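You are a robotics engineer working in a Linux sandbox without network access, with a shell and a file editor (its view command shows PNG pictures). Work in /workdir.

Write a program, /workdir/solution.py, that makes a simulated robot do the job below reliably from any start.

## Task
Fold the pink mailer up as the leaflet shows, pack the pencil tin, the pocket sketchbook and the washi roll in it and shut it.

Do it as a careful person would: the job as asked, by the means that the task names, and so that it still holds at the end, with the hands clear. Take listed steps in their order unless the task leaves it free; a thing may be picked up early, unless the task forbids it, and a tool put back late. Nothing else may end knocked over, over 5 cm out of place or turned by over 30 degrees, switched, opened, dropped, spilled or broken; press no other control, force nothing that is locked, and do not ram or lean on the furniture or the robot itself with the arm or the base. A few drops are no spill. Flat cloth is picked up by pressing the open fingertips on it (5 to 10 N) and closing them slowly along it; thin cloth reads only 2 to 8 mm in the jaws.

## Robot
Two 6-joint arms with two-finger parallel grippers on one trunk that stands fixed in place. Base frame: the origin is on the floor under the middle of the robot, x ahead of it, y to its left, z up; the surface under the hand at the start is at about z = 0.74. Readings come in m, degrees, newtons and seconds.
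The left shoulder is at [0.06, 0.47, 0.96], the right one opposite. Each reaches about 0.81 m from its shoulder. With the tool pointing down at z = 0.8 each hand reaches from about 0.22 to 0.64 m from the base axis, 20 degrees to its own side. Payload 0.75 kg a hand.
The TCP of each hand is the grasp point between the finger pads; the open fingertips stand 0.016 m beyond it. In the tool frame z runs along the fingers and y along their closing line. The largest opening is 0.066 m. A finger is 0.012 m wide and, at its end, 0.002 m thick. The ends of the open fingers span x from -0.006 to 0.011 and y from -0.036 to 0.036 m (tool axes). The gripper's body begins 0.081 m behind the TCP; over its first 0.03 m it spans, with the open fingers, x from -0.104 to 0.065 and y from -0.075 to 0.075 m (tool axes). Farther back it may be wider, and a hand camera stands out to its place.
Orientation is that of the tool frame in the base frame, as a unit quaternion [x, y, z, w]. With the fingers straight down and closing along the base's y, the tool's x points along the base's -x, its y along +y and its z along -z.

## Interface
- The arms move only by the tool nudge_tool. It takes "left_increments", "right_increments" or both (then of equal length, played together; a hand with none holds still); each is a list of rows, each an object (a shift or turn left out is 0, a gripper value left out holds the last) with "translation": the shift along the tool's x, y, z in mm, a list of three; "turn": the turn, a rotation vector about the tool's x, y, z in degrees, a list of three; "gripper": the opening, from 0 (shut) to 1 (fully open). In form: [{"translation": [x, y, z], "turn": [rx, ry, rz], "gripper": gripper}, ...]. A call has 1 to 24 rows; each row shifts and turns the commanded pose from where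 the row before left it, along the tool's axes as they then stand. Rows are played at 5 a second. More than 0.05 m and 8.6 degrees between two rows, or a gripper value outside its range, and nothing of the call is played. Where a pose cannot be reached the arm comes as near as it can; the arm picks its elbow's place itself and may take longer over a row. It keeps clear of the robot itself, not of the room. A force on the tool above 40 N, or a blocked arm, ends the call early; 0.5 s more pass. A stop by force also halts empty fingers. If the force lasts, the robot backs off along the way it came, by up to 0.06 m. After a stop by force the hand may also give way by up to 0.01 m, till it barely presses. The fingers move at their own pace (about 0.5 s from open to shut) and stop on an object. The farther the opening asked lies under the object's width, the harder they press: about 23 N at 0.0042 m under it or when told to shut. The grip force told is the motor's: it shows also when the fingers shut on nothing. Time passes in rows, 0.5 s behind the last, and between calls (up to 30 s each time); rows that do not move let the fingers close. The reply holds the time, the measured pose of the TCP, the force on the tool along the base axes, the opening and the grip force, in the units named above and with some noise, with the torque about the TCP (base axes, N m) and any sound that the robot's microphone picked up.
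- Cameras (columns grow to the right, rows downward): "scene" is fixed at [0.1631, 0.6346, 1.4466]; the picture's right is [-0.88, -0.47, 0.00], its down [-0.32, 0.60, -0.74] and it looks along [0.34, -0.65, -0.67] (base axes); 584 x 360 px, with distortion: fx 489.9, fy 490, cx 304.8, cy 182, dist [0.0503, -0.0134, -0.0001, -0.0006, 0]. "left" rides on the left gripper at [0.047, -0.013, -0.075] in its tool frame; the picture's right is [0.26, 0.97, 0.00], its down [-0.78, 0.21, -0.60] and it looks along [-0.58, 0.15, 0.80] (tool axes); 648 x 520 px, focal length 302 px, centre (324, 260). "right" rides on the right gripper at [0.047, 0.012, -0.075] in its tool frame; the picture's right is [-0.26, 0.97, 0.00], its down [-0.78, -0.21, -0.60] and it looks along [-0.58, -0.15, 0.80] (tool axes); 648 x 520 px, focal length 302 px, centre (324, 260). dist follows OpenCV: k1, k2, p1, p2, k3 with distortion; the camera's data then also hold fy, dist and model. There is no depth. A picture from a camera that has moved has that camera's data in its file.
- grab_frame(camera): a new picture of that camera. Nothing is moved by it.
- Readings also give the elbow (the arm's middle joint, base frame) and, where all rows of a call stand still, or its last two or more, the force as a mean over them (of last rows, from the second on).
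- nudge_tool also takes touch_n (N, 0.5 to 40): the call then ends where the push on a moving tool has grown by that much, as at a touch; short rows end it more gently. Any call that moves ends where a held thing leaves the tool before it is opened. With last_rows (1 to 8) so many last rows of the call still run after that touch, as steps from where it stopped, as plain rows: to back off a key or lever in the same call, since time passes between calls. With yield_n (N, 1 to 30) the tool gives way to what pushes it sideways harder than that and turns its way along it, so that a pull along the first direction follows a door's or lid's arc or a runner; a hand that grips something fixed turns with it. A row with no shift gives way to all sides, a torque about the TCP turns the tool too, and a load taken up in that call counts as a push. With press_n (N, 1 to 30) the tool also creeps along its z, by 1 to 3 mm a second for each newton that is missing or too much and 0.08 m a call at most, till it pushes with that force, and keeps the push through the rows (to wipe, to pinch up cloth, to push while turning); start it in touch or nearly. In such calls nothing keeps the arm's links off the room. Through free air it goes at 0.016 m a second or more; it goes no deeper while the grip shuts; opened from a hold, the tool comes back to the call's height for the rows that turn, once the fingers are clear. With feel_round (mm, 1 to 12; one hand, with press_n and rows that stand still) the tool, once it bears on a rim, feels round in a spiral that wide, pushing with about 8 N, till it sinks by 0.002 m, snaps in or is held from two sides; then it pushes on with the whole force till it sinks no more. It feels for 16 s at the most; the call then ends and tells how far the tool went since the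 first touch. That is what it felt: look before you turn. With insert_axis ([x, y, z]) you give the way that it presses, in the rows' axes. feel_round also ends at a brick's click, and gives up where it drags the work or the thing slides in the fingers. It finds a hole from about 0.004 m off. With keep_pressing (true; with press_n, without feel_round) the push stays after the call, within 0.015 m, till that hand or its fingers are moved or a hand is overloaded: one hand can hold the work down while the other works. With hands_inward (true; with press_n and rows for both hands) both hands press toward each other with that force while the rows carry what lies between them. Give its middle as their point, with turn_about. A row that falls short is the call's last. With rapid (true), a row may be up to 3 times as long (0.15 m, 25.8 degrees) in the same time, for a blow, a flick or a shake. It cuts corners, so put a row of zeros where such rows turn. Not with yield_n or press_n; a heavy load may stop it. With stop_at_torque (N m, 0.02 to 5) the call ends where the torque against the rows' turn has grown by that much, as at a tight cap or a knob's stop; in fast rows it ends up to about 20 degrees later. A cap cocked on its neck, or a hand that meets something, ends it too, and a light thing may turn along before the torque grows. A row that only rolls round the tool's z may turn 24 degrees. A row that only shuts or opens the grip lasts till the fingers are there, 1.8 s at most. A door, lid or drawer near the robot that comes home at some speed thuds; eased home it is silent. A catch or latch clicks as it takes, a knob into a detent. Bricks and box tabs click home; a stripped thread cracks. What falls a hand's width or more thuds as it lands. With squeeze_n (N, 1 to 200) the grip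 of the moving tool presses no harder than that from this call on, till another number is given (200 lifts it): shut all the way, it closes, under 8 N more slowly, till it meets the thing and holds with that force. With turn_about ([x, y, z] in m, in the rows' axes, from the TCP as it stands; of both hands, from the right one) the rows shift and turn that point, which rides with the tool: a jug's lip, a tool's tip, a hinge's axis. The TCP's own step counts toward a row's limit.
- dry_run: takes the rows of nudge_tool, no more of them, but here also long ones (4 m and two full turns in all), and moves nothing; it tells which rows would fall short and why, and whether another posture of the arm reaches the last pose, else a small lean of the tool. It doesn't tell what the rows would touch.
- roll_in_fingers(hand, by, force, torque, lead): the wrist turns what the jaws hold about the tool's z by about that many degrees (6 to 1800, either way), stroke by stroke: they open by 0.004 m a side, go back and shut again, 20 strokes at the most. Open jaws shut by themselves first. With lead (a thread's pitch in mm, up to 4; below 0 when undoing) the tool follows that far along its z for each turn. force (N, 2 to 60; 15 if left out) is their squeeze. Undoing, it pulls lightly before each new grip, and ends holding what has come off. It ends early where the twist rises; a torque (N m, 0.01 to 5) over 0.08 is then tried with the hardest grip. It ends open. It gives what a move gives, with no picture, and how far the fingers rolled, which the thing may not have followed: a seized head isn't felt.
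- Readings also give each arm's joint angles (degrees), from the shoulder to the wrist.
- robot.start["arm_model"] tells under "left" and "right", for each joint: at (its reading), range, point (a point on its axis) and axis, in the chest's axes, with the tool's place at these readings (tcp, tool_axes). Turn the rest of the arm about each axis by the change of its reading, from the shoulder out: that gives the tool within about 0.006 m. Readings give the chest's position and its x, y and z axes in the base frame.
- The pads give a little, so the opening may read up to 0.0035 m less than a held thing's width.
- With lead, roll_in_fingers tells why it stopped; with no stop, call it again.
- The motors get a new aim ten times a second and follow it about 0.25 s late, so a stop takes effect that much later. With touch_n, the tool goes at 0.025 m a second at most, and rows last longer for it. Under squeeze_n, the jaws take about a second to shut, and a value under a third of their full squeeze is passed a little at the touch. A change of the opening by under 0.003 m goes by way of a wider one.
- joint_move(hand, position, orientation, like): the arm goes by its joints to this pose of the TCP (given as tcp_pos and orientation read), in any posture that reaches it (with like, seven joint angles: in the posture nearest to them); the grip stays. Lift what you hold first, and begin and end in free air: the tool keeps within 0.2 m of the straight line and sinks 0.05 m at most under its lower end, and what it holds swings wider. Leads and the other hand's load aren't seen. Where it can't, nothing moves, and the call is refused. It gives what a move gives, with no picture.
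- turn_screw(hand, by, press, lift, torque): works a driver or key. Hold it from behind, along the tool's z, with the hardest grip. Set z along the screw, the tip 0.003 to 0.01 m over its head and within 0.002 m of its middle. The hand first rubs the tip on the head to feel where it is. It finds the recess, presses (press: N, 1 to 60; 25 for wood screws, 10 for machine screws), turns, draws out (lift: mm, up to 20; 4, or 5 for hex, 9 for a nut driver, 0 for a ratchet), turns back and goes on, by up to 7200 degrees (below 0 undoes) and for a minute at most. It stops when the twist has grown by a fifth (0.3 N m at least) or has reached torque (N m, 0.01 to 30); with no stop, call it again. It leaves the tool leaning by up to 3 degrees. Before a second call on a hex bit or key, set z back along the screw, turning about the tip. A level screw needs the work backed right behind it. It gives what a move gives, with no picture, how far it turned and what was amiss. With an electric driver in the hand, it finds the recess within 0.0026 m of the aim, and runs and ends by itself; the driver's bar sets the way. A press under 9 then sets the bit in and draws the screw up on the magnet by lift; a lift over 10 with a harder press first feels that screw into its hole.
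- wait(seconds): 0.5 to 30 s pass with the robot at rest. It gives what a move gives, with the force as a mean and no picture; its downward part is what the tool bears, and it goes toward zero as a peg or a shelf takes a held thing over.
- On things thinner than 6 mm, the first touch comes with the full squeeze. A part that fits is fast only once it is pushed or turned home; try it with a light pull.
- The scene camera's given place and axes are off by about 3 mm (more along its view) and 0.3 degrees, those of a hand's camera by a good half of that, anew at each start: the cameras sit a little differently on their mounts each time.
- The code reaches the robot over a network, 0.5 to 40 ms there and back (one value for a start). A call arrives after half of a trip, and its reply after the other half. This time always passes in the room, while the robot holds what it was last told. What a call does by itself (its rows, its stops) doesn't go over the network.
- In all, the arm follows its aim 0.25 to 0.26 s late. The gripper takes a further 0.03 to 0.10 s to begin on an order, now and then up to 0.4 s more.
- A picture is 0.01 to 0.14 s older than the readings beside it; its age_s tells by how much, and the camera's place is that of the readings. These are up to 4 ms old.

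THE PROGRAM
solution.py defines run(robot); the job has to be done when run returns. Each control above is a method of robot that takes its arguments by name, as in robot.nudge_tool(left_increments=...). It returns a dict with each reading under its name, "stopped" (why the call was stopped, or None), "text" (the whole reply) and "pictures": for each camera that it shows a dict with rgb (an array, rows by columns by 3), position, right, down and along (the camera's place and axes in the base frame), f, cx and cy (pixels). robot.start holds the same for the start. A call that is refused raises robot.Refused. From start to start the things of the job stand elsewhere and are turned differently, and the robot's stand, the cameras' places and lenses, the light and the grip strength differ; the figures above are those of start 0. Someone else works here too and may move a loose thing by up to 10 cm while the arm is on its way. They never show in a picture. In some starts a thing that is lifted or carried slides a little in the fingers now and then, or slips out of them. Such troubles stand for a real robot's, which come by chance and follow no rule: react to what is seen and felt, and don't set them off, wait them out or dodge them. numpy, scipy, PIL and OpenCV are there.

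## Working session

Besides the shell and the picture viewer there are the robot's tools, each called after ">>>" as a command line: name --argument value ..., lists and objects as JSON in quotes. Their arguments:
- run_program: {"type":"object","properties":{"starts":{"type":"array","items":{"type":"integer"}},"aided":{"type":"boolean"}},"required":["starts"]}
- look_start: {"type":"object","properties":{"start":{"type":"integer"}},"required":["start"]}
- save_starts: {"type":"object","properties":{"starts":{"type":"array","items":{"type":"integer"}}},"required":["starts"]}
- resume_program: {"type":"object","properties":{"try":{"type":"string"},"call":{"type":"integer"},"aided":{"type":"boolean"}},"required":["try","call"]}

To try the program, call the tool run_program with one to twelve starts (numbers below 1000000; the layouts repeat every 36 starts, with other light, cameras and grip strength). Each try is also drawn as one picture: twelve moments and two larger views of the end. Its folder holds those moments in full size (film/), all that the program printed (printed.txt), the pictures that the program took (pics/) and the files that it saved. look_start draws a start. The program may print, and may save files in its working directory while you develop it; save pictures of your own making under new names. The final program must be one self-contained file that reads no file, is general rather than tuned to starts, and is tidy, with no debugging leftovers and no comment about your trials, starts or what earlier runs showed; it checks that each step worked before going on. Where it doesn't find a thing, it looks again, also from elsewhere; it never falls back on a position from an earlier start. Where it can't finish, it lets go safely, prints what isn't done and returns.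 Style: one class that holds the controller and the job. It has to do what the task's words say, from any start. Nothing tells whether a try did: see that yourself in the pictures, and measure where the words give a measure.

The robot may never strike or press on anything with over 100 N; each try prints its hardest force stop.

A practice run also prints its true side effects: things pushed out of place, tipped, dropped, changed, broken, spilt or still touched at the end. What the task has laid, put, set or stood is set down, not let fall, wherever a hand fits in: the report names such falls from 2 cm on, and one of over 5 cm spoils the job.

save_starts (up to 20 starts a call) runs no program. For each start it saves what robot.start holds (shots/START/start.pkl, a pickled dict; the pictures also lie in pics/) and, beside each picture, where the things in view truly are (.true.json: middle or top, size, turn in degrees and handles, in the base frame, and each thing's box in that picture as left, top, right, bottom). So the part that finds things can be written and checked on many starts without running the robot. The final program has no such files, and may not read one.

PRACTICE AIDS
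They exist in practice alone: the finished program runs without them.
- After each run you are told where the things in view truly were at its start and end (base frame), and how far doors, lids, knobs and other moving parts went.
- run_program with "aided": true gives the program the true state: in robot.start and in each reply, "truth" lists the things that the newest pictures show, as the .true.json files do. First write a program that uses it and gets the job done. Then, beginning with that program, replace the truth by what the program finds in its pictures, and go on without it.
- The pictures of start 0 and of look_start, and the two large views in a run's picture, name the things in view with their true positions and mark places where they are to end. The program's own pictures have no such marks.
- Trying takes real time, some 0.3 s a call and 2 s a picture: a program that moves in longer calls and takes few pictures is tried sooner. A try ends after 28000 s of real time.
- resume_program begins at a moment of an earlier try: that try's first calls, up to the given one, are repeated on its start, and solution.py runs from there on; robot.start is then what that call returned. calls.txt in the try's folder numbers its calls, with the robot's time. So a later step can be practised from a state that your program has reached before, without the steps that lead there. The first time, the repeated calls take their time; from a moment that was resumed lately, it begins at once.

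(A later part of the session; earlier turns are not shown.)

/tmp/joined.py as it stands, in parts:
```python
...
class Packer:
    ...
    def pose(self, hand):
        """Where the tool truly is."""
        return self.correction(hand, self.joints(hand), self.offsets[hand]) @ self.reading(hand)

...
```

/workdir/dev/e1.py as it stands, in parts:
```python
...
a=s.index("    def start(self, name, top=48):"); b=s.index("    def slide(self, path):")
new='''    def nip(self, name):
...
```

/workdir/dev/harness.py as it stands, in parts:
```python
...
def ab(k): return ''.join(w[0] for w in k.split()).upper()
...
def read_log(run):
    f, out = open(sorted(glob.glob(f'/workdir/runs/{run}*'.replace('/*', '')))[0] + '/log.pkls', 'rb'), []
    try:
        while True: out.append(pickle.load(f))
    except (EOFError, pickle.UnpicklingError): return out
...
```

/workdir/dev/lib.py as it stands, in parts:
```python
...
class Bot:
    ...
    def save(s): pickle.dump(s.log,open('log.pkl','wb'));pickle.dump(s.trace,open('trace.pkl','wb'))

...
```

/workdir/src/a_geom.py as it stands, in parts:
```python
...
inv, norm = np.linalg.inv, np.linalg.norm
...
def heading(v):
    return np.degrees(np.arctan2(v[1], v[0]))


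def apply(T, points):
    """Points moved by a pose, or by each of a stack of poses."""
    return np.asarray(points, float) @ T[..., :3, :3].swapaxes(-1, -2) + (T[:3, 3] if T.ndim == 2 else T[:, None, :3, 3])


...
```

View /workdir/view/a.png

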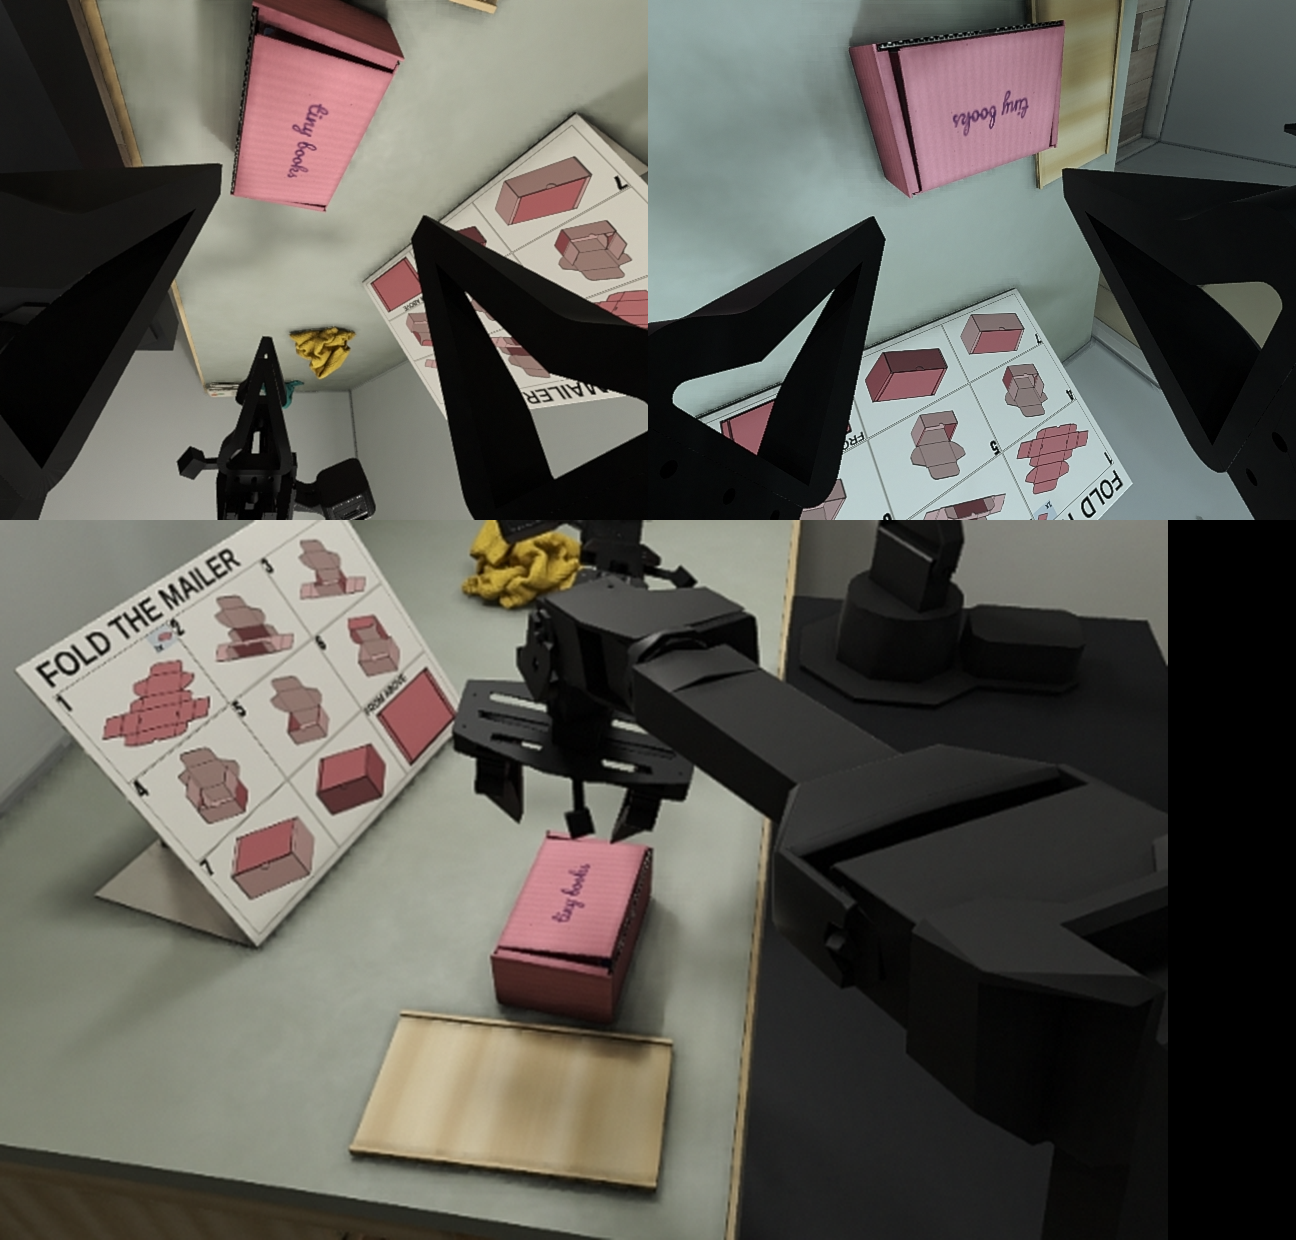

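View /workdir/runs/125_start70/film.png

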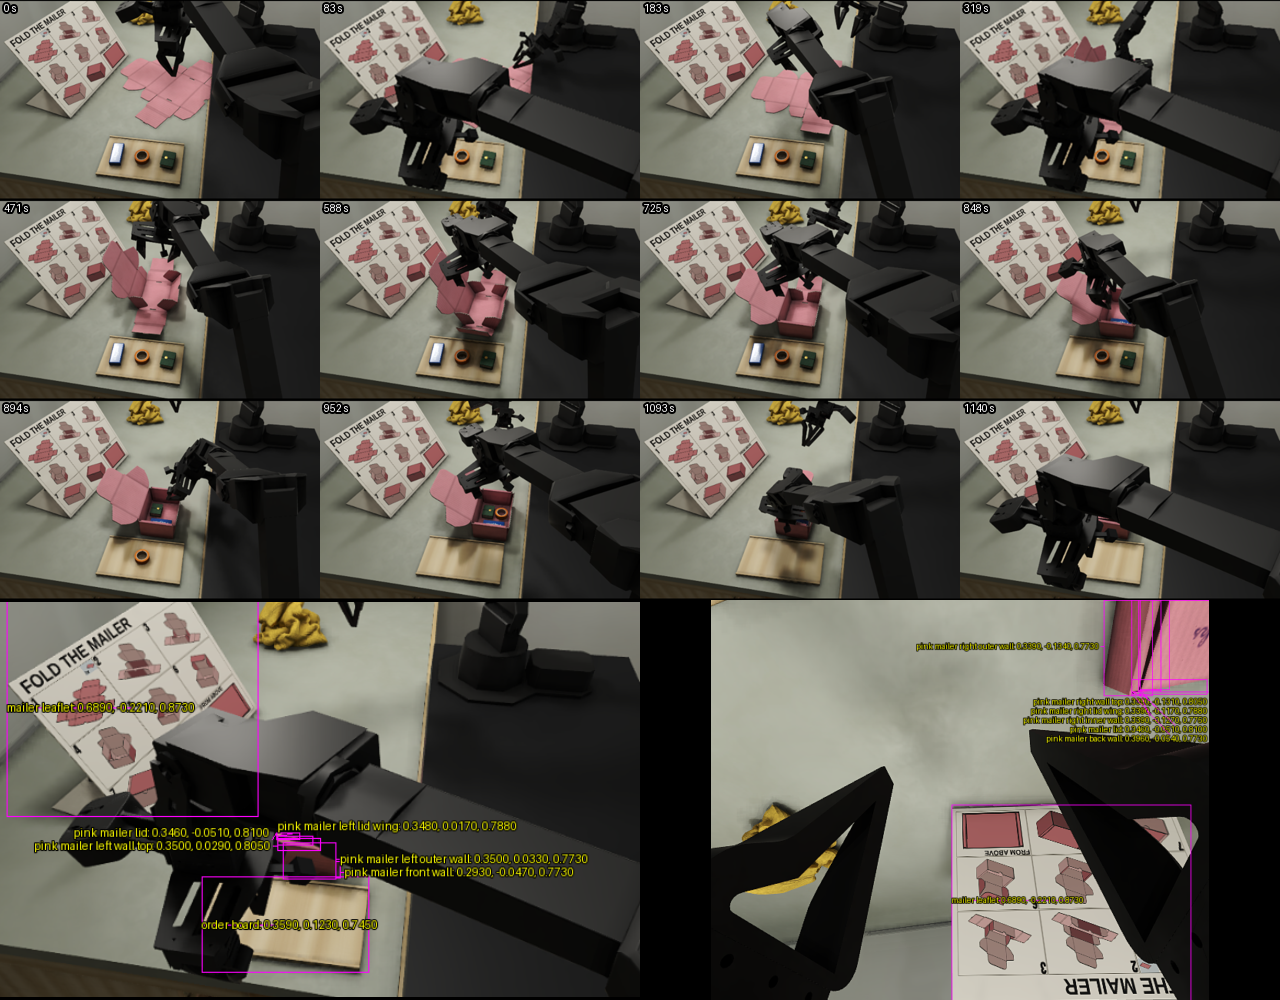

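```bash
cd /workdir; grep -n "THINGS\b" -A6 src/a_geom.py | head -40; grep -n "PANELS = \|def make_panels\|lid wing\|tuck flap" src/a_geom.py; sed -n '/^def blank/,/^PANELS/p' src/a_geom.py; ./o 125_start69 575 612 | cut -c1-170; cat runs/125_start70/printed.txt | head; cd dev; sed -n 1,40p t72.py
```

```text
215:              'tuck flap': ('lid', (0, 214.4), Y, both([(67.3, 214.4), (67.3, 252), (64.4, 261), (57.7, 267.3), (49, 270.5)]))}
220:                ('lid wing', 'lid', 72, placed(wing, s)),
229:PANELS = blank()
233:EDGES = {'front wall': [(30, -114.3), (-30, -114.3)], 'right lid wing': [(125.8, 174)],
235:LID = ('lid', 'tuck flap', 'left lid wing', 'right lid wing')
def blank():
    """The panels of the flat blank: parent, a point of the crease, the way out from it, and the outline."""
    def both(half):
        return half + [(-x, y) for x, y in half[::-1]]

    def placed(outline, sx, sy=1):
        return [(x * sx, y * sy) for x, y in outline]

    ear = [(80, 54.5), (123, 54.5), (127.1, 58), (127.1, 96.3), (102.7, 110.7), (80, 112.4)]
    wing = [(72, 116), (84, 119.3), (97.3, 126.6), (112.4, 140.7), (125.8, 159), (125.8, 188.3), (72, 207.7)]
    panels = {'base': (None, (0, 0), Y, both([(83.2, -51.5), (83.2, 51.5)])),
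              'front wall': ('base', (0, -51.5), -Y, both([(80, -51.5), (80, -114.3)])),
              'back wall': ('base', (0, 51.5), Y, both([(80, 51.5), (80, 114.6)])),
              'lid': ('back wall', (0, 114.6), Y, both([(72, 114.6), (72, 214.4)])),
              'tuck flap': ('lid', (0, 214.4), Y, both([(67.3, 214.4), (67.3, 252), (64.4, 261), (57.7, 267.3), (49, 270.5)]))}
    for side, s in SIDE.items():
        for name, parent, x, outline in (
                ('front ear', 'front wall', 80, placed(ear, s, -1)),
                ('back ear', 'back wall', 80, placed(ear, s)),
                ('lid wing', 'lid', 72, placed(wing, s)),
                ('outer wall', 'base', 83.2, placed([(83.2, -53), (146.4, -53), (146.4, 53), (83.2, 53)], s)),
                ('wall top', f'{side} outer wall', 146.4, placed([(146.4, -48.5), (153.1, -48.7), (153.1, 48.7), (146.4, 48.5)], s)),
                ('inner wall', f'{side} wall top', 153.1, placed([(153.1, -48.7), (214, -45.9), (214, 45.9), (153.1, 48.7)], s))):
            panels[f'{side} {name}'] = (parent, (x * s, 0), X * s, outline)
    return {name: Panel(parent, np.array([*hinge, CARD / 2]), out, np.array(outline, float))
            for name, (parent, hinge, out, outline) in panels.items()}


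PANELS = blank()
575 . l 4 F [1.2 -0.2 13.7] ask [0. 0. -8.] tip [-81. 0.4 66.7] miss [-0. 0.4 -1.4] gap 0.0 bias [0.1 0.1 -0.2]
576 . l 1 F [2.5 -1. 21.8] ask [0. 0. -18.] tip [-81. 0.5 66.5] miss [-0.1 0.5 -1.6] gap 0.0 bias [0.1 0.1 -0.2]
576 travel right 19 14 28
577 . r 24 F [-4.3 -3.2 -0.5] ask [0. 0. 0.] tip [82.1 40.6 203.4] miss [-8.2 -131.2 1.7] gap 38.1 bias [-0.3 -0. -0.1]
578 . r 24 F [-5.4 -3.2 -0.7] ask [0. 0. 0.] tip [85.9 140.7 199.8] miss [-4.4 -31.1 -1.9] gap 9.9 bias [-0.3 -0. -0.1]
579 . r 9 F [-5.9 -2.8 -0.1] ask [0. 0. 0.] tip [91.1 170.5 201.3] miss [0.7 -1.3 -0.4] gap 0.1 bias [-0.3 -0. -0.1]
580 . r 4 F [-6. -2.3 -0.3] ask [0. 0. 0.] tip [50.9 171.7 133.4] miss [2.9 -0. -0.5] gap 0.1 bias [-0.3 0. -0.1]
581 . r 1 F [-5.3 -2.9 0.6] ask [0. 0. 0.] tip [49. 171.8 134. ] miss [1.1 -0. 0.1] gap 0.1 bias [-0.3 0. -0.1]
582 . r 24 F [5.1 -0.1 4.2] ask [-0.4 0. -0.9] tip [39.8 10.1 119.8] miss [-0.2 21.7 25. ] gap 0.1 bias [-0.3 0. -0.1]
583 . r 4 F [2.8 -0.6 3.2] ask [-0.4 0. -0.9] tip [41.5 -7. 93.7] miss [1.5 4.6 -1.1] gap 0.1 bias [-0.3 0. -0.1]
583 lowered [1.5 4.6 -1.1]
584 . r 13 F [0.8 0.2 -3.7] ask [0. 0. 0.] tip [38.9 27.5 199.4] miss [-1.1 0.8 -1.1] gap 0.1 bias [-0.3 0. -0.1]
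584 travel right 26 8 3
585 . r 4 F [4.1 2.9 0. ] ask [0. 0. 0.] tip [115.1 2.9 216.8] miss [0.2 -1.2 0.6] gap 65.9 bias [-0.3 0. -0.1]
588 LOOK 70/330 (330,-30,-100) d(5,-17,-5) L=39 TF=67 RLW=80
588 LOOK 354/430 (316,-21,-115) d(-3,-32,-20) L=6
588 room right lid -4.7
588 travel right 18 14 21
589 . r 24 F [-5.1 -3. -0.3] ask [0. 0. 0.] tip [39.1 55.4 202.6] miss [3.2 -1.3 -6.2] gap 59.4 bias [-0.3 0. -0.1]
590 . r 2 F [-6.1 -3.7 0.1] ask [0. 0. 0.] tip [36.4 56.7 206.4] miss [0.6 0.1 -2.3] gap 59.4 bias [-0.3 0. -0.1]
591 . r 3 F [1.3 0. 1.3] ask [0. 0. 0.] tip [26.8 40.5 158.7] miss [0.2 0.1 -0.4] gap 59.4 bias [-0.3 0. -0.2]
592 STOP row 20 (right hand): the held thing left the tool; the commanded pose is n
592 . r 20 F [0.9 -0.2 2.2] ask [0. 0. -1.8] tip [17.7 -26.2 80.9] miss [-3.2 -1.8 1.1] gap 39.7 bias [-0.3 0. -0.2]
593 . r 1 F [1.5 6.4 -0.8] ask [0. 0. -1.8] tip [19.7 -25.1 81. ] miss [-1.2 -0.7 1.2] gap 39.4 bias [0. 0. 0.]
594 . r 15 F [-2.2 -6.9 6.6] ask [0. 0. -3.] tip [23.4 -40.3 56. ] miss [2.5 2.9 -1.9] gap 65.9 bias [0. 0. 0.]
595 . r 3 F [-1. -4.3 12.7] ask [0. 0. -8.] tip [22.9 -40.4 55.6] miss [2. 2.8 -2.3] gap 65.9 bias [0. 0. 0.]
596 NOTE right hand out of reach, approached as far as the arm can: row 1 (row 1: the arm would meet the robot's body; short by 0.004 m and 0.0 degrees)
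596 . r 1 F [-1.1 -3.3 19.8] ask [0. 0. -17.] tip [23.1 -40.2 55.3] miss [2.1 3. -2.6] gap 65.9 bias [0. 0. 0.]
596 TROUBLE the right arm fell short
597 . l 3 F [2.1 -2.5 -2.5] ask [0. 0. 0.] tip [-82.7 2.4 75.9] miss [0.6 1.1 -0.1] gap 0.0 bias [0. 0. 0.]
598 . l 3 F [0.2 -0.1 -2.7] ask [0. 0. 0.] tip [-96.8 -3. 139.3] miss [0.9 0.7 -0.1] gap 0.0 bias [0. 0. 0.]
599 . r 3 F [-0.9 -4. 2.2] ask [0. 0. 0.] tip [21.2 -41.3 56.7] miss [0.3 1.9 -1.1] gap 65.9 bias [0. 0. 0.]
600 . r 8 F [1. 0.4 -3.5] ask [0. 0. 0.] tip [37.3 -52.5 125.9] miss [1.7 -0.2 0.1] gap 65.8 bias [0. 0. 0.]
600 travel right -7 -7 12
601 . r 14 F [4.3 2.6 1. ] ask [0. 0. 0.] tip [275.8 138. 265.7] miss [-0.5 0.1 1.7] gap 65.8 bias [0. 0. 0.]
601 travel left 14 14 3
602 . l 4 F [0.7 -0.4 -3.2] ask [0. 0. 0.] tip [-90.8 -21.5 225.2] miss [1.4 -1.8 -0.1] gap 66.0 bias [0. 0. 0.]
602 travel right 40 14 7
603 . r 9 F [-0.1 0.1 2. ] ask [0. 0. 0.] tip [110.9 44.6 218.8] miss [-0. 1.1 -0.2] gap 65.8 bias [-0. 0.1 0.1]
606 LOOK 349/686 (314,-26,-116) d(5,-1,-1) L=29 TF=75 LLW=83 RLW=82
606 LOOK 349/686 (314,-26,-116) d(5,-1,-1) L=29 TF=75 LLW=83 RLW=82
606 travel left 39 14 4
607 . l 5 F [2.5 -5.6 -0.2] ask [0. 0. 0.] tip [-39.5 -75.5 222.5] miss [1.8 -1.6 -0.1] gap 66.0 bias [-0.1 0.1 -0.1]
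607 travel right 40 14 2
608 . r 3 F [-3.9 -1.8 -1.4] ask [0. 0. 0.] tip [103.1 84.3 213. ] miss [0.4 -1. -1.7] gap 65.8 bias [0. 0.1 0.1]
611 LOOK 541/788 (314,-25,-116) d(-0,-3,-1) L=90 TF=85
611 FINISHED
611 travel left 40 14 17
612 . l 18 F [3.9 -2.7 0.2] ask [0. 0. 0.] tip [-327.9 -139.4 263.5] miss [-2.7 2.9 -0.5] gap 66.0 bias [-0.2 0.1 -0.1]
612 travel right 40 14 7
import sys
from harness import *
for run in sys.argv[1:]:
    print(run); last={}; B=None
    for r in read_log(run+'/'):
        if 'pink mailer' in r['truth']: B=true_state(r['truth'],r['state']['fold'])[1]; tilt=r['truth']['pink mailer']['tilt']
        out=''
        for k in THINGS:
            t=r['truth'].get(k)
            if t and B is not None and 'pink mailer' in r['truth']:
                p=apply(inv(B),np.array(t['centre'])*1000)
                if abs(p[0])<85 and abs(p[1])<60 and (k not in last or norm(p-last[k])>2): last[k]=p; out+=f' {k[:6]} {p.round(0)} {wrap(t["yaw"]-heading(B[:,0])):.0f}'
        if out: print('  ',r['n'],out,tilt)
```

```bash
cd /workdir; cat src/b_sight.py
```

```text
    # ------------------------------------------------------------ seeing

    def raw_shot(self, camera):
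        picture = self.robot.grab_frame(camera=camera)['pictures'][camera]
        return develop(camera, picture, self.joints(camera) if camera in HANDS else None, self.table_colour[camera])

    def calibrated(self, shot):
        arm = self.correction(shot.camera, shot.joints, self.offsets[shot.camera]) if shot.camera in HANDS else np.eye(4)
        return shot._replace(pose=arm @ shot.pose @ self.mount[shot.camera])

    def shot(self, camera):
        return self.calibrated(self.raw_shot(camera))

    def viewpoints(self, hand, targets, azimuths, tilts, distances):
        """Free poses, in the order given, in which the hand's camera sees a target beyond the fingers, and their joint angles."""
        eye = self.eye[hand]
        ray = aim(eye[:3, :3] @ [0, -.42, 1], Y)
        poses = []
        for target, tilt, distance, azimuth, roll in itertools.product(targets, tilts, distances, azimuths, range(0, 360, 45)):
            R = aim(pointing(azimuth, tilt), spin(Z, roll) @ Y) @ ray.T
            poses.append(frame(R, target - pointing(azimuth, tilt) * distance - R @ eye[:3, 3]))
        poses = np.array(poses)
        poses = poses[self.reach(hand, poses, OPEN) > 7]
        return poses, inverse(hand, self.box @ poses)

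    def view(self, hand, target, azimuths, tilts, distances):
        """Takes the hand's camera to where it sees a point of the box frame."""
        poses, q = self.viewpoints(hand, [target], azimuths, tilts, distances)
        cloud = thinned(self.obstacles(), 14)
        if self.holding:
            cloud = np.r_[cloud, self.arm_points(self.holding, self.here(self.holding))]
        effort = np.abs(q - self.joints(hand)).max(1) + np.abs(q[:, 5]) / 3 + np.arange(len(q))
        for pose in poses[effort.argsort()]:
            if hand_distance(pose, OPEN, cloud) > 22:
                w = Way(pose, OPEN, np.zeros(3), {})
                self.make_way(hand, [w])
                return self.travel(hand, w)
        self.travel(hand, self.parked(hand))

    def find_mailer(self):
        for aside in None, 0, -120:
            if aside is not None:
                for hand in HANDS:
                    self.travel(hand, shifted(self.parked(hand), Y * aside * -SIDE[hand]))
            shots = list(map(self.raw_shot, CAMERAS))
            self.eye = {shot.camera: inv(self.reading(shot.camera)) @ shot.pose for shot in shots[1:]}
            share, box = find_blank(shots)
            if share > .7:
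                self.box = box
                self.rear = apply(box, EDGE_POINT)[:, 0].max()
                return
        raise Halt('the flat mailer was not found')

    def measure(self, camera):
        """A picture of the flat blank, and the camera's true pose from it if the blank's edges fit."""
        shot, still = self.raw_shot(camera), np.full(len(CREASES), 1e-3)
        seen, _ = fit_outline([shot], self.box, self.fold, np.r_[5, 25, 25, still * 0])
        fit = fit_edges([shot._replace(pose=self.box @ inv(seen) @ shot.pose)], self.box, self.fold,
                        np.r_[still[:3], still, [4] * 3, [25] * 3], (24, 16, 10, 6, 4, 3, 3)[3 * (camera == 'scene'):])
        agree, in_view = sum(fit.found.values())
        self.say('measure', camera, agree, in_view)
        if agree < max(70, .7 * in_view):
            return []
        around = sample(shot.colour, project(fit.shots[0], apply(self.box, EDGE_POINT + EDGE_OUT * 30))[None])[0]
        around = around[norm(around * [.2, 1, 1], axis=1) < .16]
        table = np.median(around, 0) * .7 if len(around) > 20 else np.zeros(3)
        self.table_colour[camera] += table
        spread = inv(fit.information[-6:, -6:]) + np.diag([.03] * 3 + [.2] * 3) ** 2
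        return [(shot._replace(colour=shot.colour - table), fit.shots[0].pose, np.linalg.cholesky(inv(spread)).T)]

    def calibrate(self):
        """Looks at the flat blank from several postures and finds the errors of the joints' readings and of the cameras' places."""
        views = []
        for hand in HANDS:
            self.travel(OTHER[hand], self.parked(OTHER[hand]))
            targets = [np.array([x, y, 0]) for x, y in ((0, 40), (-70, 0), (70, 0), (0, 130))]
            poses, q = self.viewpoints(hand, targets, range(0, 360, 40), (15, 32), (250, 300))
            scaled = q / [25, 25, 30, 50, 25, 120]
            novelty = 2 - norm(scaled - np.median(scaled, 0), axis=1)
            for number in range(8):
                best = novelty.argmax()
                novelty = np.minimum(novelty if number else np.inf, norm(scaled - scaled[best], axis=1))
                self.travel(hand, Way(poses[best], OPEN, np.zeros(3), {}))
                views += self.measure(hand)
                if sum(shot.camera == hand for shot, *_ in views) == 4:
                    break
            else:
                raise Halt(f'the {hand} camera does not see the mailer')
            self.travel(hand, self.parked(hand))
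        views += self.measure('scene')
        start = self.box
        spreads = np.r_[[1.2, .3, .3, 2, 2, 2] * 2, .3, .3, .3, 3, 3, 5, [.17, .17, .17, 1.5, 1.5, 2] * 2, 5, 30, 30]

        def misfit(x):
            values = x * spreads
            self.offsets = dict(zip(HANDS, values[:12].reshape(2, 6)))
            self.mount = {camera: nudged(np.eye(4), step) for camera, step in zip(CAMERAS, values[12:30].reshape(3, 6))}
            self.box = nudged(start, np.r_[0, 0, values[30:], 0])
            poses = [start @ inv(self.box) @ self.calibrated(shot).pose for shot, *_ in views]
            return np.concatenate([x] + [weight @ np.r_[rotvec(seen[:3, :3] @ T[:3, :3].T), seen[:3, 3] - T[:3, 3]]
                                         for T, (_, seen, weight) in zip(poses, views)])

        before = dict(self.offsets)
        misfit(least_squares(misfit, np.zeros(len(spreads)), loss='soft_l1', f_scale=3, ftol=1e-4).x)
        self.say('calibrated', *self.offsets.values())
        for hand in HANDS:
            self.goal[hand] = forward(hand, inverse(hand, self.goal[hand]) + self.offsets[hand] - before[hand])
        return [self.calibrated(shot) for shot, *_ in views]

    def survey(self, shots):
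        """Finds the table's edge, the things and their tray; the leaflet stands somewhere behind the blank."""
        self.ahead, self.front = find_table_edge(shots, self.box[:3, 3])
        self.rear = (apply(self.box, EDGE_POINT) @ self.ahead).max() + 10
        for name in THINGS:
            shots.append(self.find(name, shots))
        self.tray = find_tray(shots[-3:], np.array([place.pose[:2, 3] for place in self.places.values()]))

    def floor(self, point):
        """The height of what a thing at this point lies on."""
        if beyond(Place(self.box, (150, 100)), point) < 0:
            return TABLE + CARD
        return TABLE + TRAY_FLOOR * (not self.tray or beyond(self.tray, point) < 8)

    def find(self, name, shots=(), hand='left'):
        """Finds a thing from straight above; it is sought where other pictures show its colour, then all over the table."""
        hints = sorted((find_thing(shot, name, self.floor) for shot in [*shots, self.shot('scene')]), key=lambda pair: pair[0])
        places = [self.places.get(name), hints[0][0] < 25 and hints[0][1], self.tray or next(iter(self.places.values()), None)]
        points, tried = [place.pose[:3, 3] for place in places if place], []
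        points += [np.array([x, y, TABLE]) for y in (250, 60, -130, 420) for x in (450, 280, 620)]
        while points:
            point = points.pop(0)
            before = sum(norm((point - other)[:2]) < 45 for other in tried)
            if before < 3:
                tried.append(point)
                self.view(hand, apply(inv(self.box), point), np.arange(0, 360, 90) + 45 + 30 * before, (6, 18, 30), (230, 280, 190))
                shot = self.shot(hand)
                misfit, place = find_thing(shot, name, self.floor)
                self.say('find', name, misfit, place and place.pose[:3, 3], place and place.size)
                if misfit < 10 + 3 * before and norm(place.pose[:2, 3] - point[:2]) < 45:
                    self.places[name] = place
                    return shot
                if misfit < 40:
                    points.insert(0, place.pose[:3, 3])
        raise Halt(f'the {name} was not found')

    def look(self, *moved):
        """Measures where the mailer is and how far its creases are folded; the moved ones may be far off."""
        fixed = [f'{side} {part}' for side in self.latched for part in SIDE_WALL]
        for azimuths, doubt in ((25, 0, 50), 0), ((-20, 60, -45), 0), ((25, 0, 50), 8), ((60, -20, -45), 24):
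            creases = np.array([.3 if name in fixed else doubt + (16 if name in moved else 1.5 if abs(self.fold[name]) < 3 else 4) for name in CREASES])
            for hand in HANDS:
                if hand != self.holding:
                    self.view(hand, np.array([0, 25, 40]), [90 + SIDE[hand] * (90 - a) for a in azimuths], (35, 44, 53, 25), (310, 360, 420))
            shots = list(map(self.shot, CAMERAS))
            play = [[.05] * 3 + [.3] * 3 if camera == 'scene' else [.4] * 3 + [2] * 3 if camera == self.holding else [.15] * 3 + [.7] * 3
                    for camera in CAMERAS]
            spreads = np.r_[3, 8, 8, creases, np.ravel(play)]
            for far in False, True:
                box, fold = fit_outline(shots, self.box, self.fold, np.r_[4, 10, 10, creases * (creases > 3)], far)
                fit = fit_edges(shots, box, fold, spreads, (8, 6, 4, 3, 3))
                for name in moved:
                    if fit.found[name] @ [1, -.7] < 0:
                        others = [fit_edges(shots, fit.box, {**fit.fold, name: a}, spreads, (8, 5, 3, 3))
                                  for a in np.arange(0, self.fold[name] + doubt * 3 + 25, 15)]
                        fit = max([fit] + others, key=lambda fit: sum(fit.found.values()) @ [1, -.5])
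                agree, in_view = sum(fit.found.values())
                self.checked(fit, moved)
                if agree > max(100, (.5 if self.fold['lid'] > 75 else .6) * in_view):
                    self.box, self.fold = fit.box, fit.fold
                    return
            self.box = box
        raise Halt('the mailer is not seen as it should be')
```

```bash
cd /workdir; grep -n "THINGS" -A5 src/a_vision.py | head -20; cd dev; cat harness.py | head -60; python - <<'E'
from PIL import Image
import glob
fs=sorted(glob.glob('../runs/125_start70/pics/*.png'))
print([f.split('/')[-1] for f in fs[-40:]])
E
```

```text
238:THINGS = {'pencil tin': Thing((34, 72, 16), (-36, 4), lambda red, blue: (blue - red > .5) & (blue > .25)),
239-          'pocket sketchbook': Thing((50, 38, 17), (25, 28), lambda red, blue: (red < -.12) & (blue < .05)),
240-          'washi roll': Thing((44, 44, 16), (25, -16), lambda red, blue: (red > .24) & (blue < -.45) & (red - blue > .95))}
241-Place = namedtuple('Place', 'pose size')
242-TRAY, TRAY_FLOOR = (140, 240, 10), 6
243-
--
267:    (a, b, c), _, has_colour = THINGS[name]
268-    mask, best = has_colour(red, blue), (np.inf, None)
269-    _, labels, stats, _ = cv2.connectedComponentsWithStats(cv2.morphologyEx(np.uint8(mask), cv2.MORPH_CLOSE, np.ones((9, 9))))
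270-    for label in 1 + np.flatnonzero(stats[1:, 4] > 30):
271-        patch = mask & (labels == label)
272-        pixels = np.argwhere(patch & (light > np.percentile(light[patch], 60) - .4))[:, ::-1]
import sys, pickle, traceback, time, os, glob
sys.path.insert(0, '/workdir/dev')
PARTS = sorted(f for f in os.listdir('/workdir/src') if f.endswith('.py'))
SOURCE = '\n'.join(open('/workdir/src/' + f).read() for f in PARTS)
open(f'/tmp/joined{os.getpid()}.py', 'w').write(SOURCE); os.replace(f'/tmp/joined{os.getpid()}.py', '/tmp/joined.py')
exec(compile(SOURCE, '/tmp/joined.py', 'exec'))
cv2.setNumThreads(1)
np.set_printoptions(precision=1, suppress=True, linewidth=200)
def wrap(angle, period=360): return (angle + period / 2) % period - period / 2
def ab(k): return ''.join(w[0] for w in k.split()).upper()
def mm(T): T = T.copy(); T[:3, 3] *= 1000; return T

class Counting:
    def __init__(s, robot, dev): s.r, s.dev, s.start, s.Refused = robot, dev, robot.start, getattr(robot, 'Refused', Exception)
    def __getattr__(s, k):
        def call(**a):
            o = getattr(s.r, k)(**a); d = s.dev; d.n += 1
            for l in o.get('text', '').split('\n'):
                if k != 'grab_frame' and (':' not in l[:22] and 'joints allow' not in l and 'stopped' not in l or 'sound' in l or 'heard' in l): d.say('NOTE', l[:160])
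            if o.get('stopped'): d.say('STOP', o['stopped'][11:85])
            if k != 'grab_frame':
                d.now = o
                for h in HANDS:
                    if h + '_increments' in a: d.say('.', h[0], len(a[h + '_increments']), 'F', np.array(o[h + '_force']), 'ask', d.force[h], 'tip', apply(inv(d.box) @ d.pose(h), TIP), 'miss', d.miss(h), 'gap', d.opening(h), 'bias', d.bias[h][:3])
            else:
                t = {t['name'].replace('pink mailer ', ''): t for t in o.get('truth', [])}
                d.truth = t if a['camera'] == 'scene' else {**d.truth, **t}
                pic = dict(o['pictures'][a['camera']]); pic['rgb'] = cv2.imencode('.png', pic['rgb'])[1]
                pickle.dump(dict(n=d.n, cam=a['camera'], pic=pic, truth=t, state=d.state(),
                                 now={k: v for k, v in d.now.items() if k not in ('pictures', 'truth', 'text')}), d.log); d.log.flush()
            return o
        return call

def true_state(truth, fold):
    fold = {**fold, **{k: t['now'] for k, t in truth.items() if k in CREASES}}
    m = truth.get('pink mailer')
    if not m: return fold, None
    A, B, yaw = [[0, 0]], [np.array(m['centre'][:2]) * 1000], m['yaw']
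    for k, t in truth.items():
        if k in CREASES and PANELS[k].parent == 'base':
            A.append(PANELS[k].hinge[:2]); B.append(np.array(t['pivot'][:2]) * 1000)
    A, B = np.array(A), np.array(B); a, b = A - A.mean(0), B - B.mean(0)
    if len(A) > 3: yaw += np.clip(wrap(np.degrees(np.arctan2((a[:, 0] * b[:, 1] - a[:, 1] * b[:, 0]).sum(), (a * b).sum())) - yaw), -.5, .5)
    return fold, planar(*(B.mean(0) - spin(Z, yaw)[:2, :2] @ A.mean(0)), yaw)

class Dev(Packer):
    def __init__(s, robot, resume=None):
        s.n, s.log, s.f, s.t0, s.truth, s.stage, s.O = 0, open('log.pkls', 'wb'), open('out.txt', 'w', buffering=1), time.time(), {}, 0, np.eye(4)
        super().__init__(Counting(robot, s))
        if resume: s.__dict__.update(pickle.load(open(glob.glob(f'/workdir/runs/{resume[0]}*')[0] + f'/state{resume[1]}.pkl', 'rb')))
    def raw_shot(s, camera, picture=None):
        return develop(camera, picture, s.joints(camera) if camera in HANDS else None, s.table_colour[camera]) if picture else super().raw_shot(camera)
    def state(s): return {k: v for k, v in s.__dict__.items() if k not in ('robot', 'now', 'log', 'f', 't0', 'truth', 'seen')}
    watch = ('braced', 'rolled', 'seated', 'released', 'wing pressed', 'lid held', 'bent', 'lowered', 'on lid', 'shut')
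    def say(s, *a):
        if a[0] in s.watch and 'truth' in s.robot.start and (a[0] != 'press' or a[2] in (6, 16, 26)): a += (s.angles(a[0]),)
        s.tell(*a)
    def angles(s, what):
        s.peek(); keys = 'FW BW LOW LWT LIW LFE LBE' if not s.latched else 'FW BW ROW RWT RIW RFE RBE' if len(s.latched) < 2 else 'FW BW L TF LLW RLW'
        return ' '.join(f'{ab(k)}={t["now"]:.0f}' for k, t in s.truth.items() if k in CREASES and ab(k) in keys.split())
['483_left.png', '497_scene.png', '499_left.png', '500_scene.png', '502_left.png', '504_left.png', '511_scene.png', '512_left.png', '513_right.png', '514_scene.png', '516_left.png', '519_left.png', '531_scene.png', '533_left.png', '534_scene.png', '536_left.png', '538_left.png', '550_scene.png', '552_left.png', '555_scene.png', '556_left.png', '557_right.png', '570_scene.png', '571_left.png', '572_right.png', '612_scene.png', '613_left.png', '614_right.png', '627_scene.png', '628_left.png', '629_right.png', '643_scene.png', '644_left.png', '645_right.png', '647_scene.png', '648_left.png', '649_right.png', '664_scene.png', '665_left.png', '666_right.png']
```

```bash
cd /workdir; ./o 125_start69 555 577 | cut -c1-170; ./o 125_start70 440 512 | grep -a "pack\|put\|again\|grip\|find"
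```

```text
555 . r 10 F [4.4 2.7 -1.4] ask [0. 0. 0.] tip [136.7 18.6 203.2] miss [-1. 0.5 2.9] gap 66.0 bias [-0.3 -0. -0.1]
558 LOOK 919/1089 (343,7,-93) d(-9,1,-2) FW=87 L=-50 TF=72 LLW=100 RLW=84
558 MARK STAGE shut the lid 1254s rss389
558 place [345. -25.]
558 MARK 1254s rss389
558 slide right 6 6 {'front wall': (86.66233537178411)} [0. 5.8 -99.8]
558 travel left 40 14 16
559 . l 19 F [0.2 -0.4 -3.5] ask [0. 0. 0.] tip [-320.9 -30.7 267.5] miss [0.8 0.5 3.5] gap 66.0 bias [0.1 0.2 -0.3]
559 travel right 20 14 9
560 . r 12 F [-2.2 -5.3 0.1] ask [0. 0. 0.] tip [29. -58.4 122.9] miss [-1. -1. -0.2] gap 30.2 bias [-0.3 0. -0.1]
561 . r 2 F [1.6 0.2 0.9] ask [0. 0. 0.] tip [28.6 -58.4 79.4] miss [-1.4 -0.9 1.3] gap 30.2 bias [-0.3 -0. -0.1]
562 . r 1 F [-1.1 0.8 1.9] ask [0. 0. 0.] tip [29.8 -57. 77.3] miss [-0.2 0.5 -0.8] gap 30.2 bias [-0.3 -0. -0.1]
563 . r 3 F [0.1 1.2 2.6] ask [0. 0. 0.] tip [30.6 -55. 43.7] miss [0.6 0.5 -0.4] gap 30.2 bias [-0.3 -0. -0.1]
564 . r 5 F [-2.8 -5.2 -1.3] ask [0. 0. 0.] tip [30.3 -51.9 45.7] miss [0.3 2.1 -0.5] gap 1.7 bias [-0.3 -0. -0.1]
564 pinched 1.7 [0.3 2.1 -0.5]
565 . r 11 F [-2.8 -5.1 -0.3] ask [0. 0. 0.] tip [61.4 -50.2 45.1] miss [0.7 0.8 -1.1] gap 1.7 bias [-0.3 -0. -0.1]
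566 . r 3 F [0.5 1.7 2. ] ask [0. 0. 0.] tip [30.1 -54.1 43.3] miss [0.1 1.4 -0.8] gap 30.1 bias [-0.3 -0. -0.1]
567 . r 4 F [-0.3 0.3 -2.9] ask [0. 0. 0.] tip [30.8 -56.2 120.4] miss [0.8 1.2 -2.7] gap 30.1 bias [-0.3 -0. -0.1]
567 travel left 40 14 8
568 . l 9 F [-3.5 2.3 0.3] ask [0. 0. 0.] tip [-116.9 -3.8 211.2] miss [-1.8 0.8 -4. ] gap 66.0 bias [0.1 0.3 -0.3]
568 travel right 19 14 10
569 . r 11 F [3.4 3.7 0.1] ask [0. 0. 0.] tip [95.1 -56. 210.9] miss [-1.3 0.5 1.3] gap 65.9 bias [-0.3 -0. -0.1]
572 LOOK 924/1150 (347,-27,-95) d(2,3,-1) FW=86
572 MARK 1283s rss389
572 plan right 2.8 hold [-80.9 0. 68. ] [40.7 0. -91.4]
572 travel left 28 14 13
573 . l 14 F [-3.6 3.9 0.2] ask [0. 0. 0.] tip [-96. 1.9 139.2] miss [0.5 1.9 -2.2] gap 0.0 bias [0.1 0.2 -0.3]
574 . l 3 F [0. 0. 1.8] ask [0. 0. 0.] tip [-82.9 1. 76.8] miss [0.1 1. -1.1] gap 0.0 bias [0.1 0.1 -0.2]
575 . l 4 F [1.2 -0.2 13.7] ask [0. 0. -8.] tip [-81. 0.4 66.7] miss [-0. 0.4 -1.4] gap 0.0 bias [0.1 0.1 -0.2]
576 . l 1 F [2.5 -1. 21.8] ask [0. 0. -18.] tip [-81. 0.5 66.5] miss [-0.1 0.5 -1.6] gap 0.0 bias [0.1 0.1 -0.2]
576 travel right 19 14 28
577 . r 24 F [-4.3 -3.2 -0.5] ask [0. 0. 0.] tip [82.1 40.6 203.4] miss [-8.2 -131.2 1.7] gap 38.1 bias [-0.3 -0. -0.1]
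440 MARK STAGE pack the things 1037s rss349
440 packing place [0. 340. -50.]
443 find pencil tin 4.0 [439.8 124.4 746. ] (34, 72, 16)
443 pack pencil tin 4.3 [49.6 6.5 -86.6] [-14.7 34.2 -92.8]
446 again 2.1 [-0.5 2.7 0. ]
450 gripped 33.0 [1.9 0.9 0.5]
457 put 33.0 [-0.4 -3.1 -1.4]
462 find pencil tin 5.7 [333.2 -16.9 743. ] (34, 72, 16)
465 find pocket sketchbook 2.1 [285.6 120.8 746. ] (50, 38, 17)
465 pack pocket sketchbook 5.4 [-2.4 -34.1 -94. ] [10.2 34.2 -93.4]
467 again 2.2 [0.5 -0.8 0. ]
479 find pocket sketchbook 1.5 [295.1 148.8 746. ] (50, 38, 17)
479 pack pocket sketchbook 6.0 [-3.5 -34. -94. ] [10.2 34.2 -93.4]
482 again 1.8 [0.2 -0.7 0. ]
485 gripped 48.7 [-0. -1.2 0.2]
491 put 48.7 [0.5 -1.5 -0.7]
496 find pocket sketchbook 4.3 [360.3 -77.2 743. ] (50, 38, 17)
499 find washi roll 1.6 [364.2 122.3 746. ] (44, 44, 16)
499 pack washi roll 6.0 [9. 14.9 -98.5] [10.7 17.4 -97.9]
501 again 1.7 [-0.6 0.3 0. ]
505 gripped 43.1 [0.9 2.2 -0.5]
510 put 43.1 [0.3 -1.5 -1.5]
```

```bash
cd /workdir; python - <<'E'
from PIL import Image
names=['552_left','556_left','557_right','613_left','614_right','648_left']
ims=[Image.open(f'runs/125_start70/pics/{n}.png').convert('RGB') for n in names]
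W=Image.new('RGB',(648*3,520*2))
for i,im in enumerate(ims): W.paste(im,(648*(i%3),520*(i//3)))
W.save('view/a.png')
E
```

```text
(no output)
```

View /workdir/view/a.png

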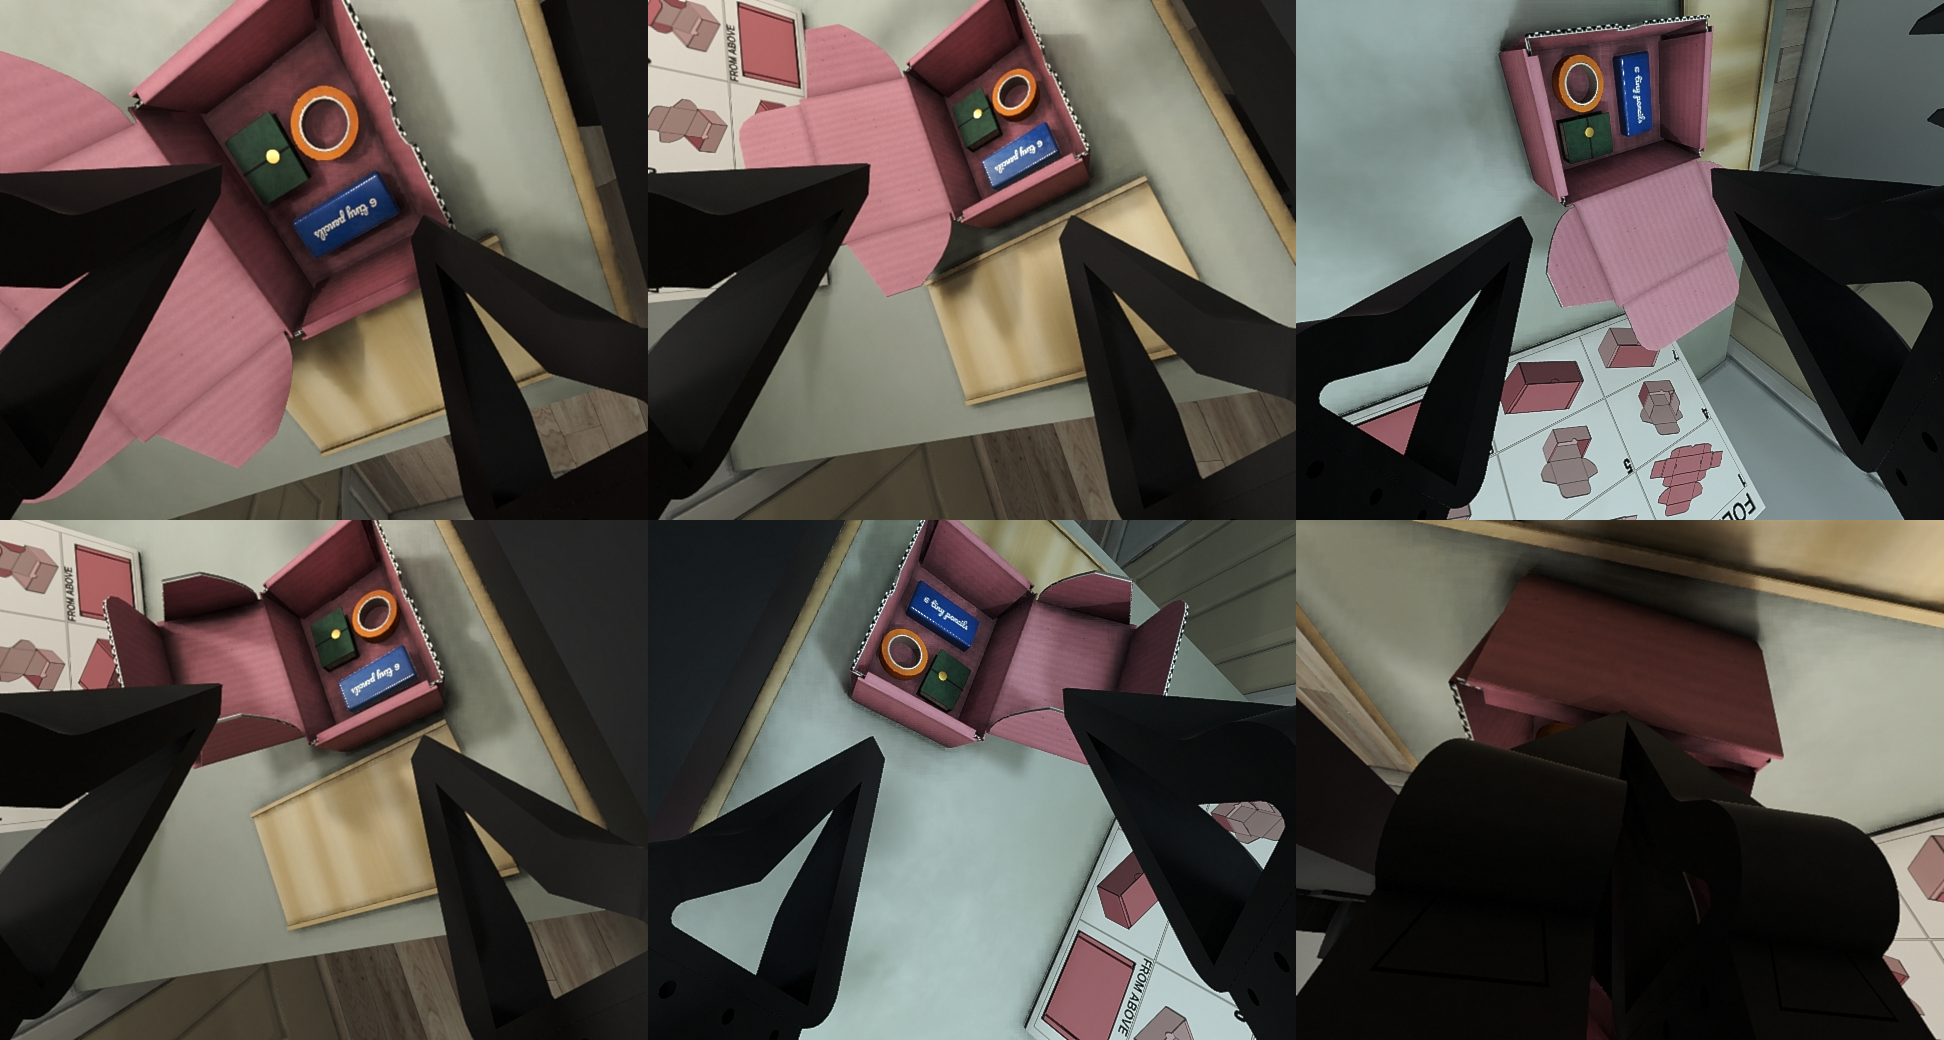

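```bash
cd /workdir; python - <<'E'
from PIL import Image
import numpy as np
def g(n,box,s=2.4,gam=.6):
    im=Image.open(f'runs/125_start70/pics/{n}.png').convert('RGB').crop(box)
    im=Image.fromarray((255*(np.array(im)/255)**gam).astype('uint8'))
    return im.resize((int(im.width*s),int(im.height*s)),Image.LANCZOS)
ims=[g('645_right',(150,0,450,260)),g('649_right',(150,0,450,260)),g('665_left',(180,0,480,260)),g('666_right',(170,0,470,260))]
W=Image.new('RGB',(720*2,624*2))
for i,im in enumerate(ims): W.paste(im,(720*(i%2),624*(i//2)))
W.save('view/a.png')
E
cd dev; python - <<'E'
from harness import *
for r in read_log('125_start70/'):
    if r['n']>570 and r['cam']=='scene': print(r['n'],{ab(k):round(v) for k,v in r['state']['fold'].items()})
s=pickle.load(open('../runs/125_start70/state630.pkl','rb')); print({ab(k):round(v,1) for k,v in s['fold'].items()})
s=pickle.load(open('../runs/125_start70/state520.pkl','rb'))
for k,p in s['places'].items(): print(k,apply(inv(s['box']),p.pose[:3,3]), heading((inv(s['box'])@p.pose)[:,0]))
E
```

```text
574 {'FW': 83, 'BW': 83, 'L': -49, 'TF': 72, 'LFE': 90, 'LBE': 90, 'LLW': 102, 'LOW': 90, 'LWT': 85, 'LIW': 93, 'RFE': 90, 'RBE': 90, 'RLW': 102, 'ROW': 90, 'RWT': 86, 'RIW': 94}
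589 {'FW': 83, 'BW': 83, 'L': -51, 'TF': 72, 'LFE': 90, 'LBE': 90, 'LLW': 101, 'LOW': 90, 'LWT': 85, 'LIW': 93, 'RFE': 90, 'RBE': 90, 'RLW': 105, 'ROW': 90, 'RWT': 86, 'RIW': 94}
605 {'FW': 83, 'BW': 90, 'L': 21, 'TF': 72, 'LFE': 90, 'LBE': 90, 'LLW': 100, 'LOW': 90, 'LWT': 85, 'LIW': 93, 'RFE': 90, 'RBE': 90, 'RLW': 104, 'ROW': 90, 'RWT': 86, 'RIW': 94}
609 {'FW': 83, 'BW': 90, 'L': 21, 'TF': 72, 'LFE': 90, 'LBE': 90, 'LLW': 100, 'LOW': 90, 'LWT': 85, 'LIW': 93, 'RFE': 90, 'RBE': 90, 'RLW': 104, 'ROW': 90, 'RWT': 86, 'RIW': 94}
626 {'FW': 90, 'BW': 90, 'L': 78, 'TF': 99, 'LFE': 90, 'LBE': 90, 'LLW': 100, 'LOW': 90, 'LWT': 85, 'LIW': 93, 'RFE': 90, 'RBE': 90, 'RLW': 103, 'ROW': 90, 'RWT': 86, 'RIW': 94}
{'FW': np.float64(88.2), 'BW': np.float64(91.2), 'L': np.float64(87.6), 'TF': np.float64(99.0), 'LFE': np.float64(90.0), 'LBE': np.float64(90.0), 'LLW': np.float64(100.0), 'LOW': np.float64(90.6), 'LWT': np.float64(85.1), 'LIW': np.float64(93.1), 'RFE': np.float64(90.0), 'RBE': np.float64(90.0), 'RLW': np.float64(103.2), 'ROW': np.float64(90.3), 'RWT': np.float64(85.9), 'RIW': np.float64(93.9)}
pencil tin [-35.5  -3.6   3. ] -178.64192568831467
pocket sketchbook [24.9 23.4  3. ] 179.52255642838458
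washi roll [ 25.  -21.7   3. ] 149.55754864640215
```

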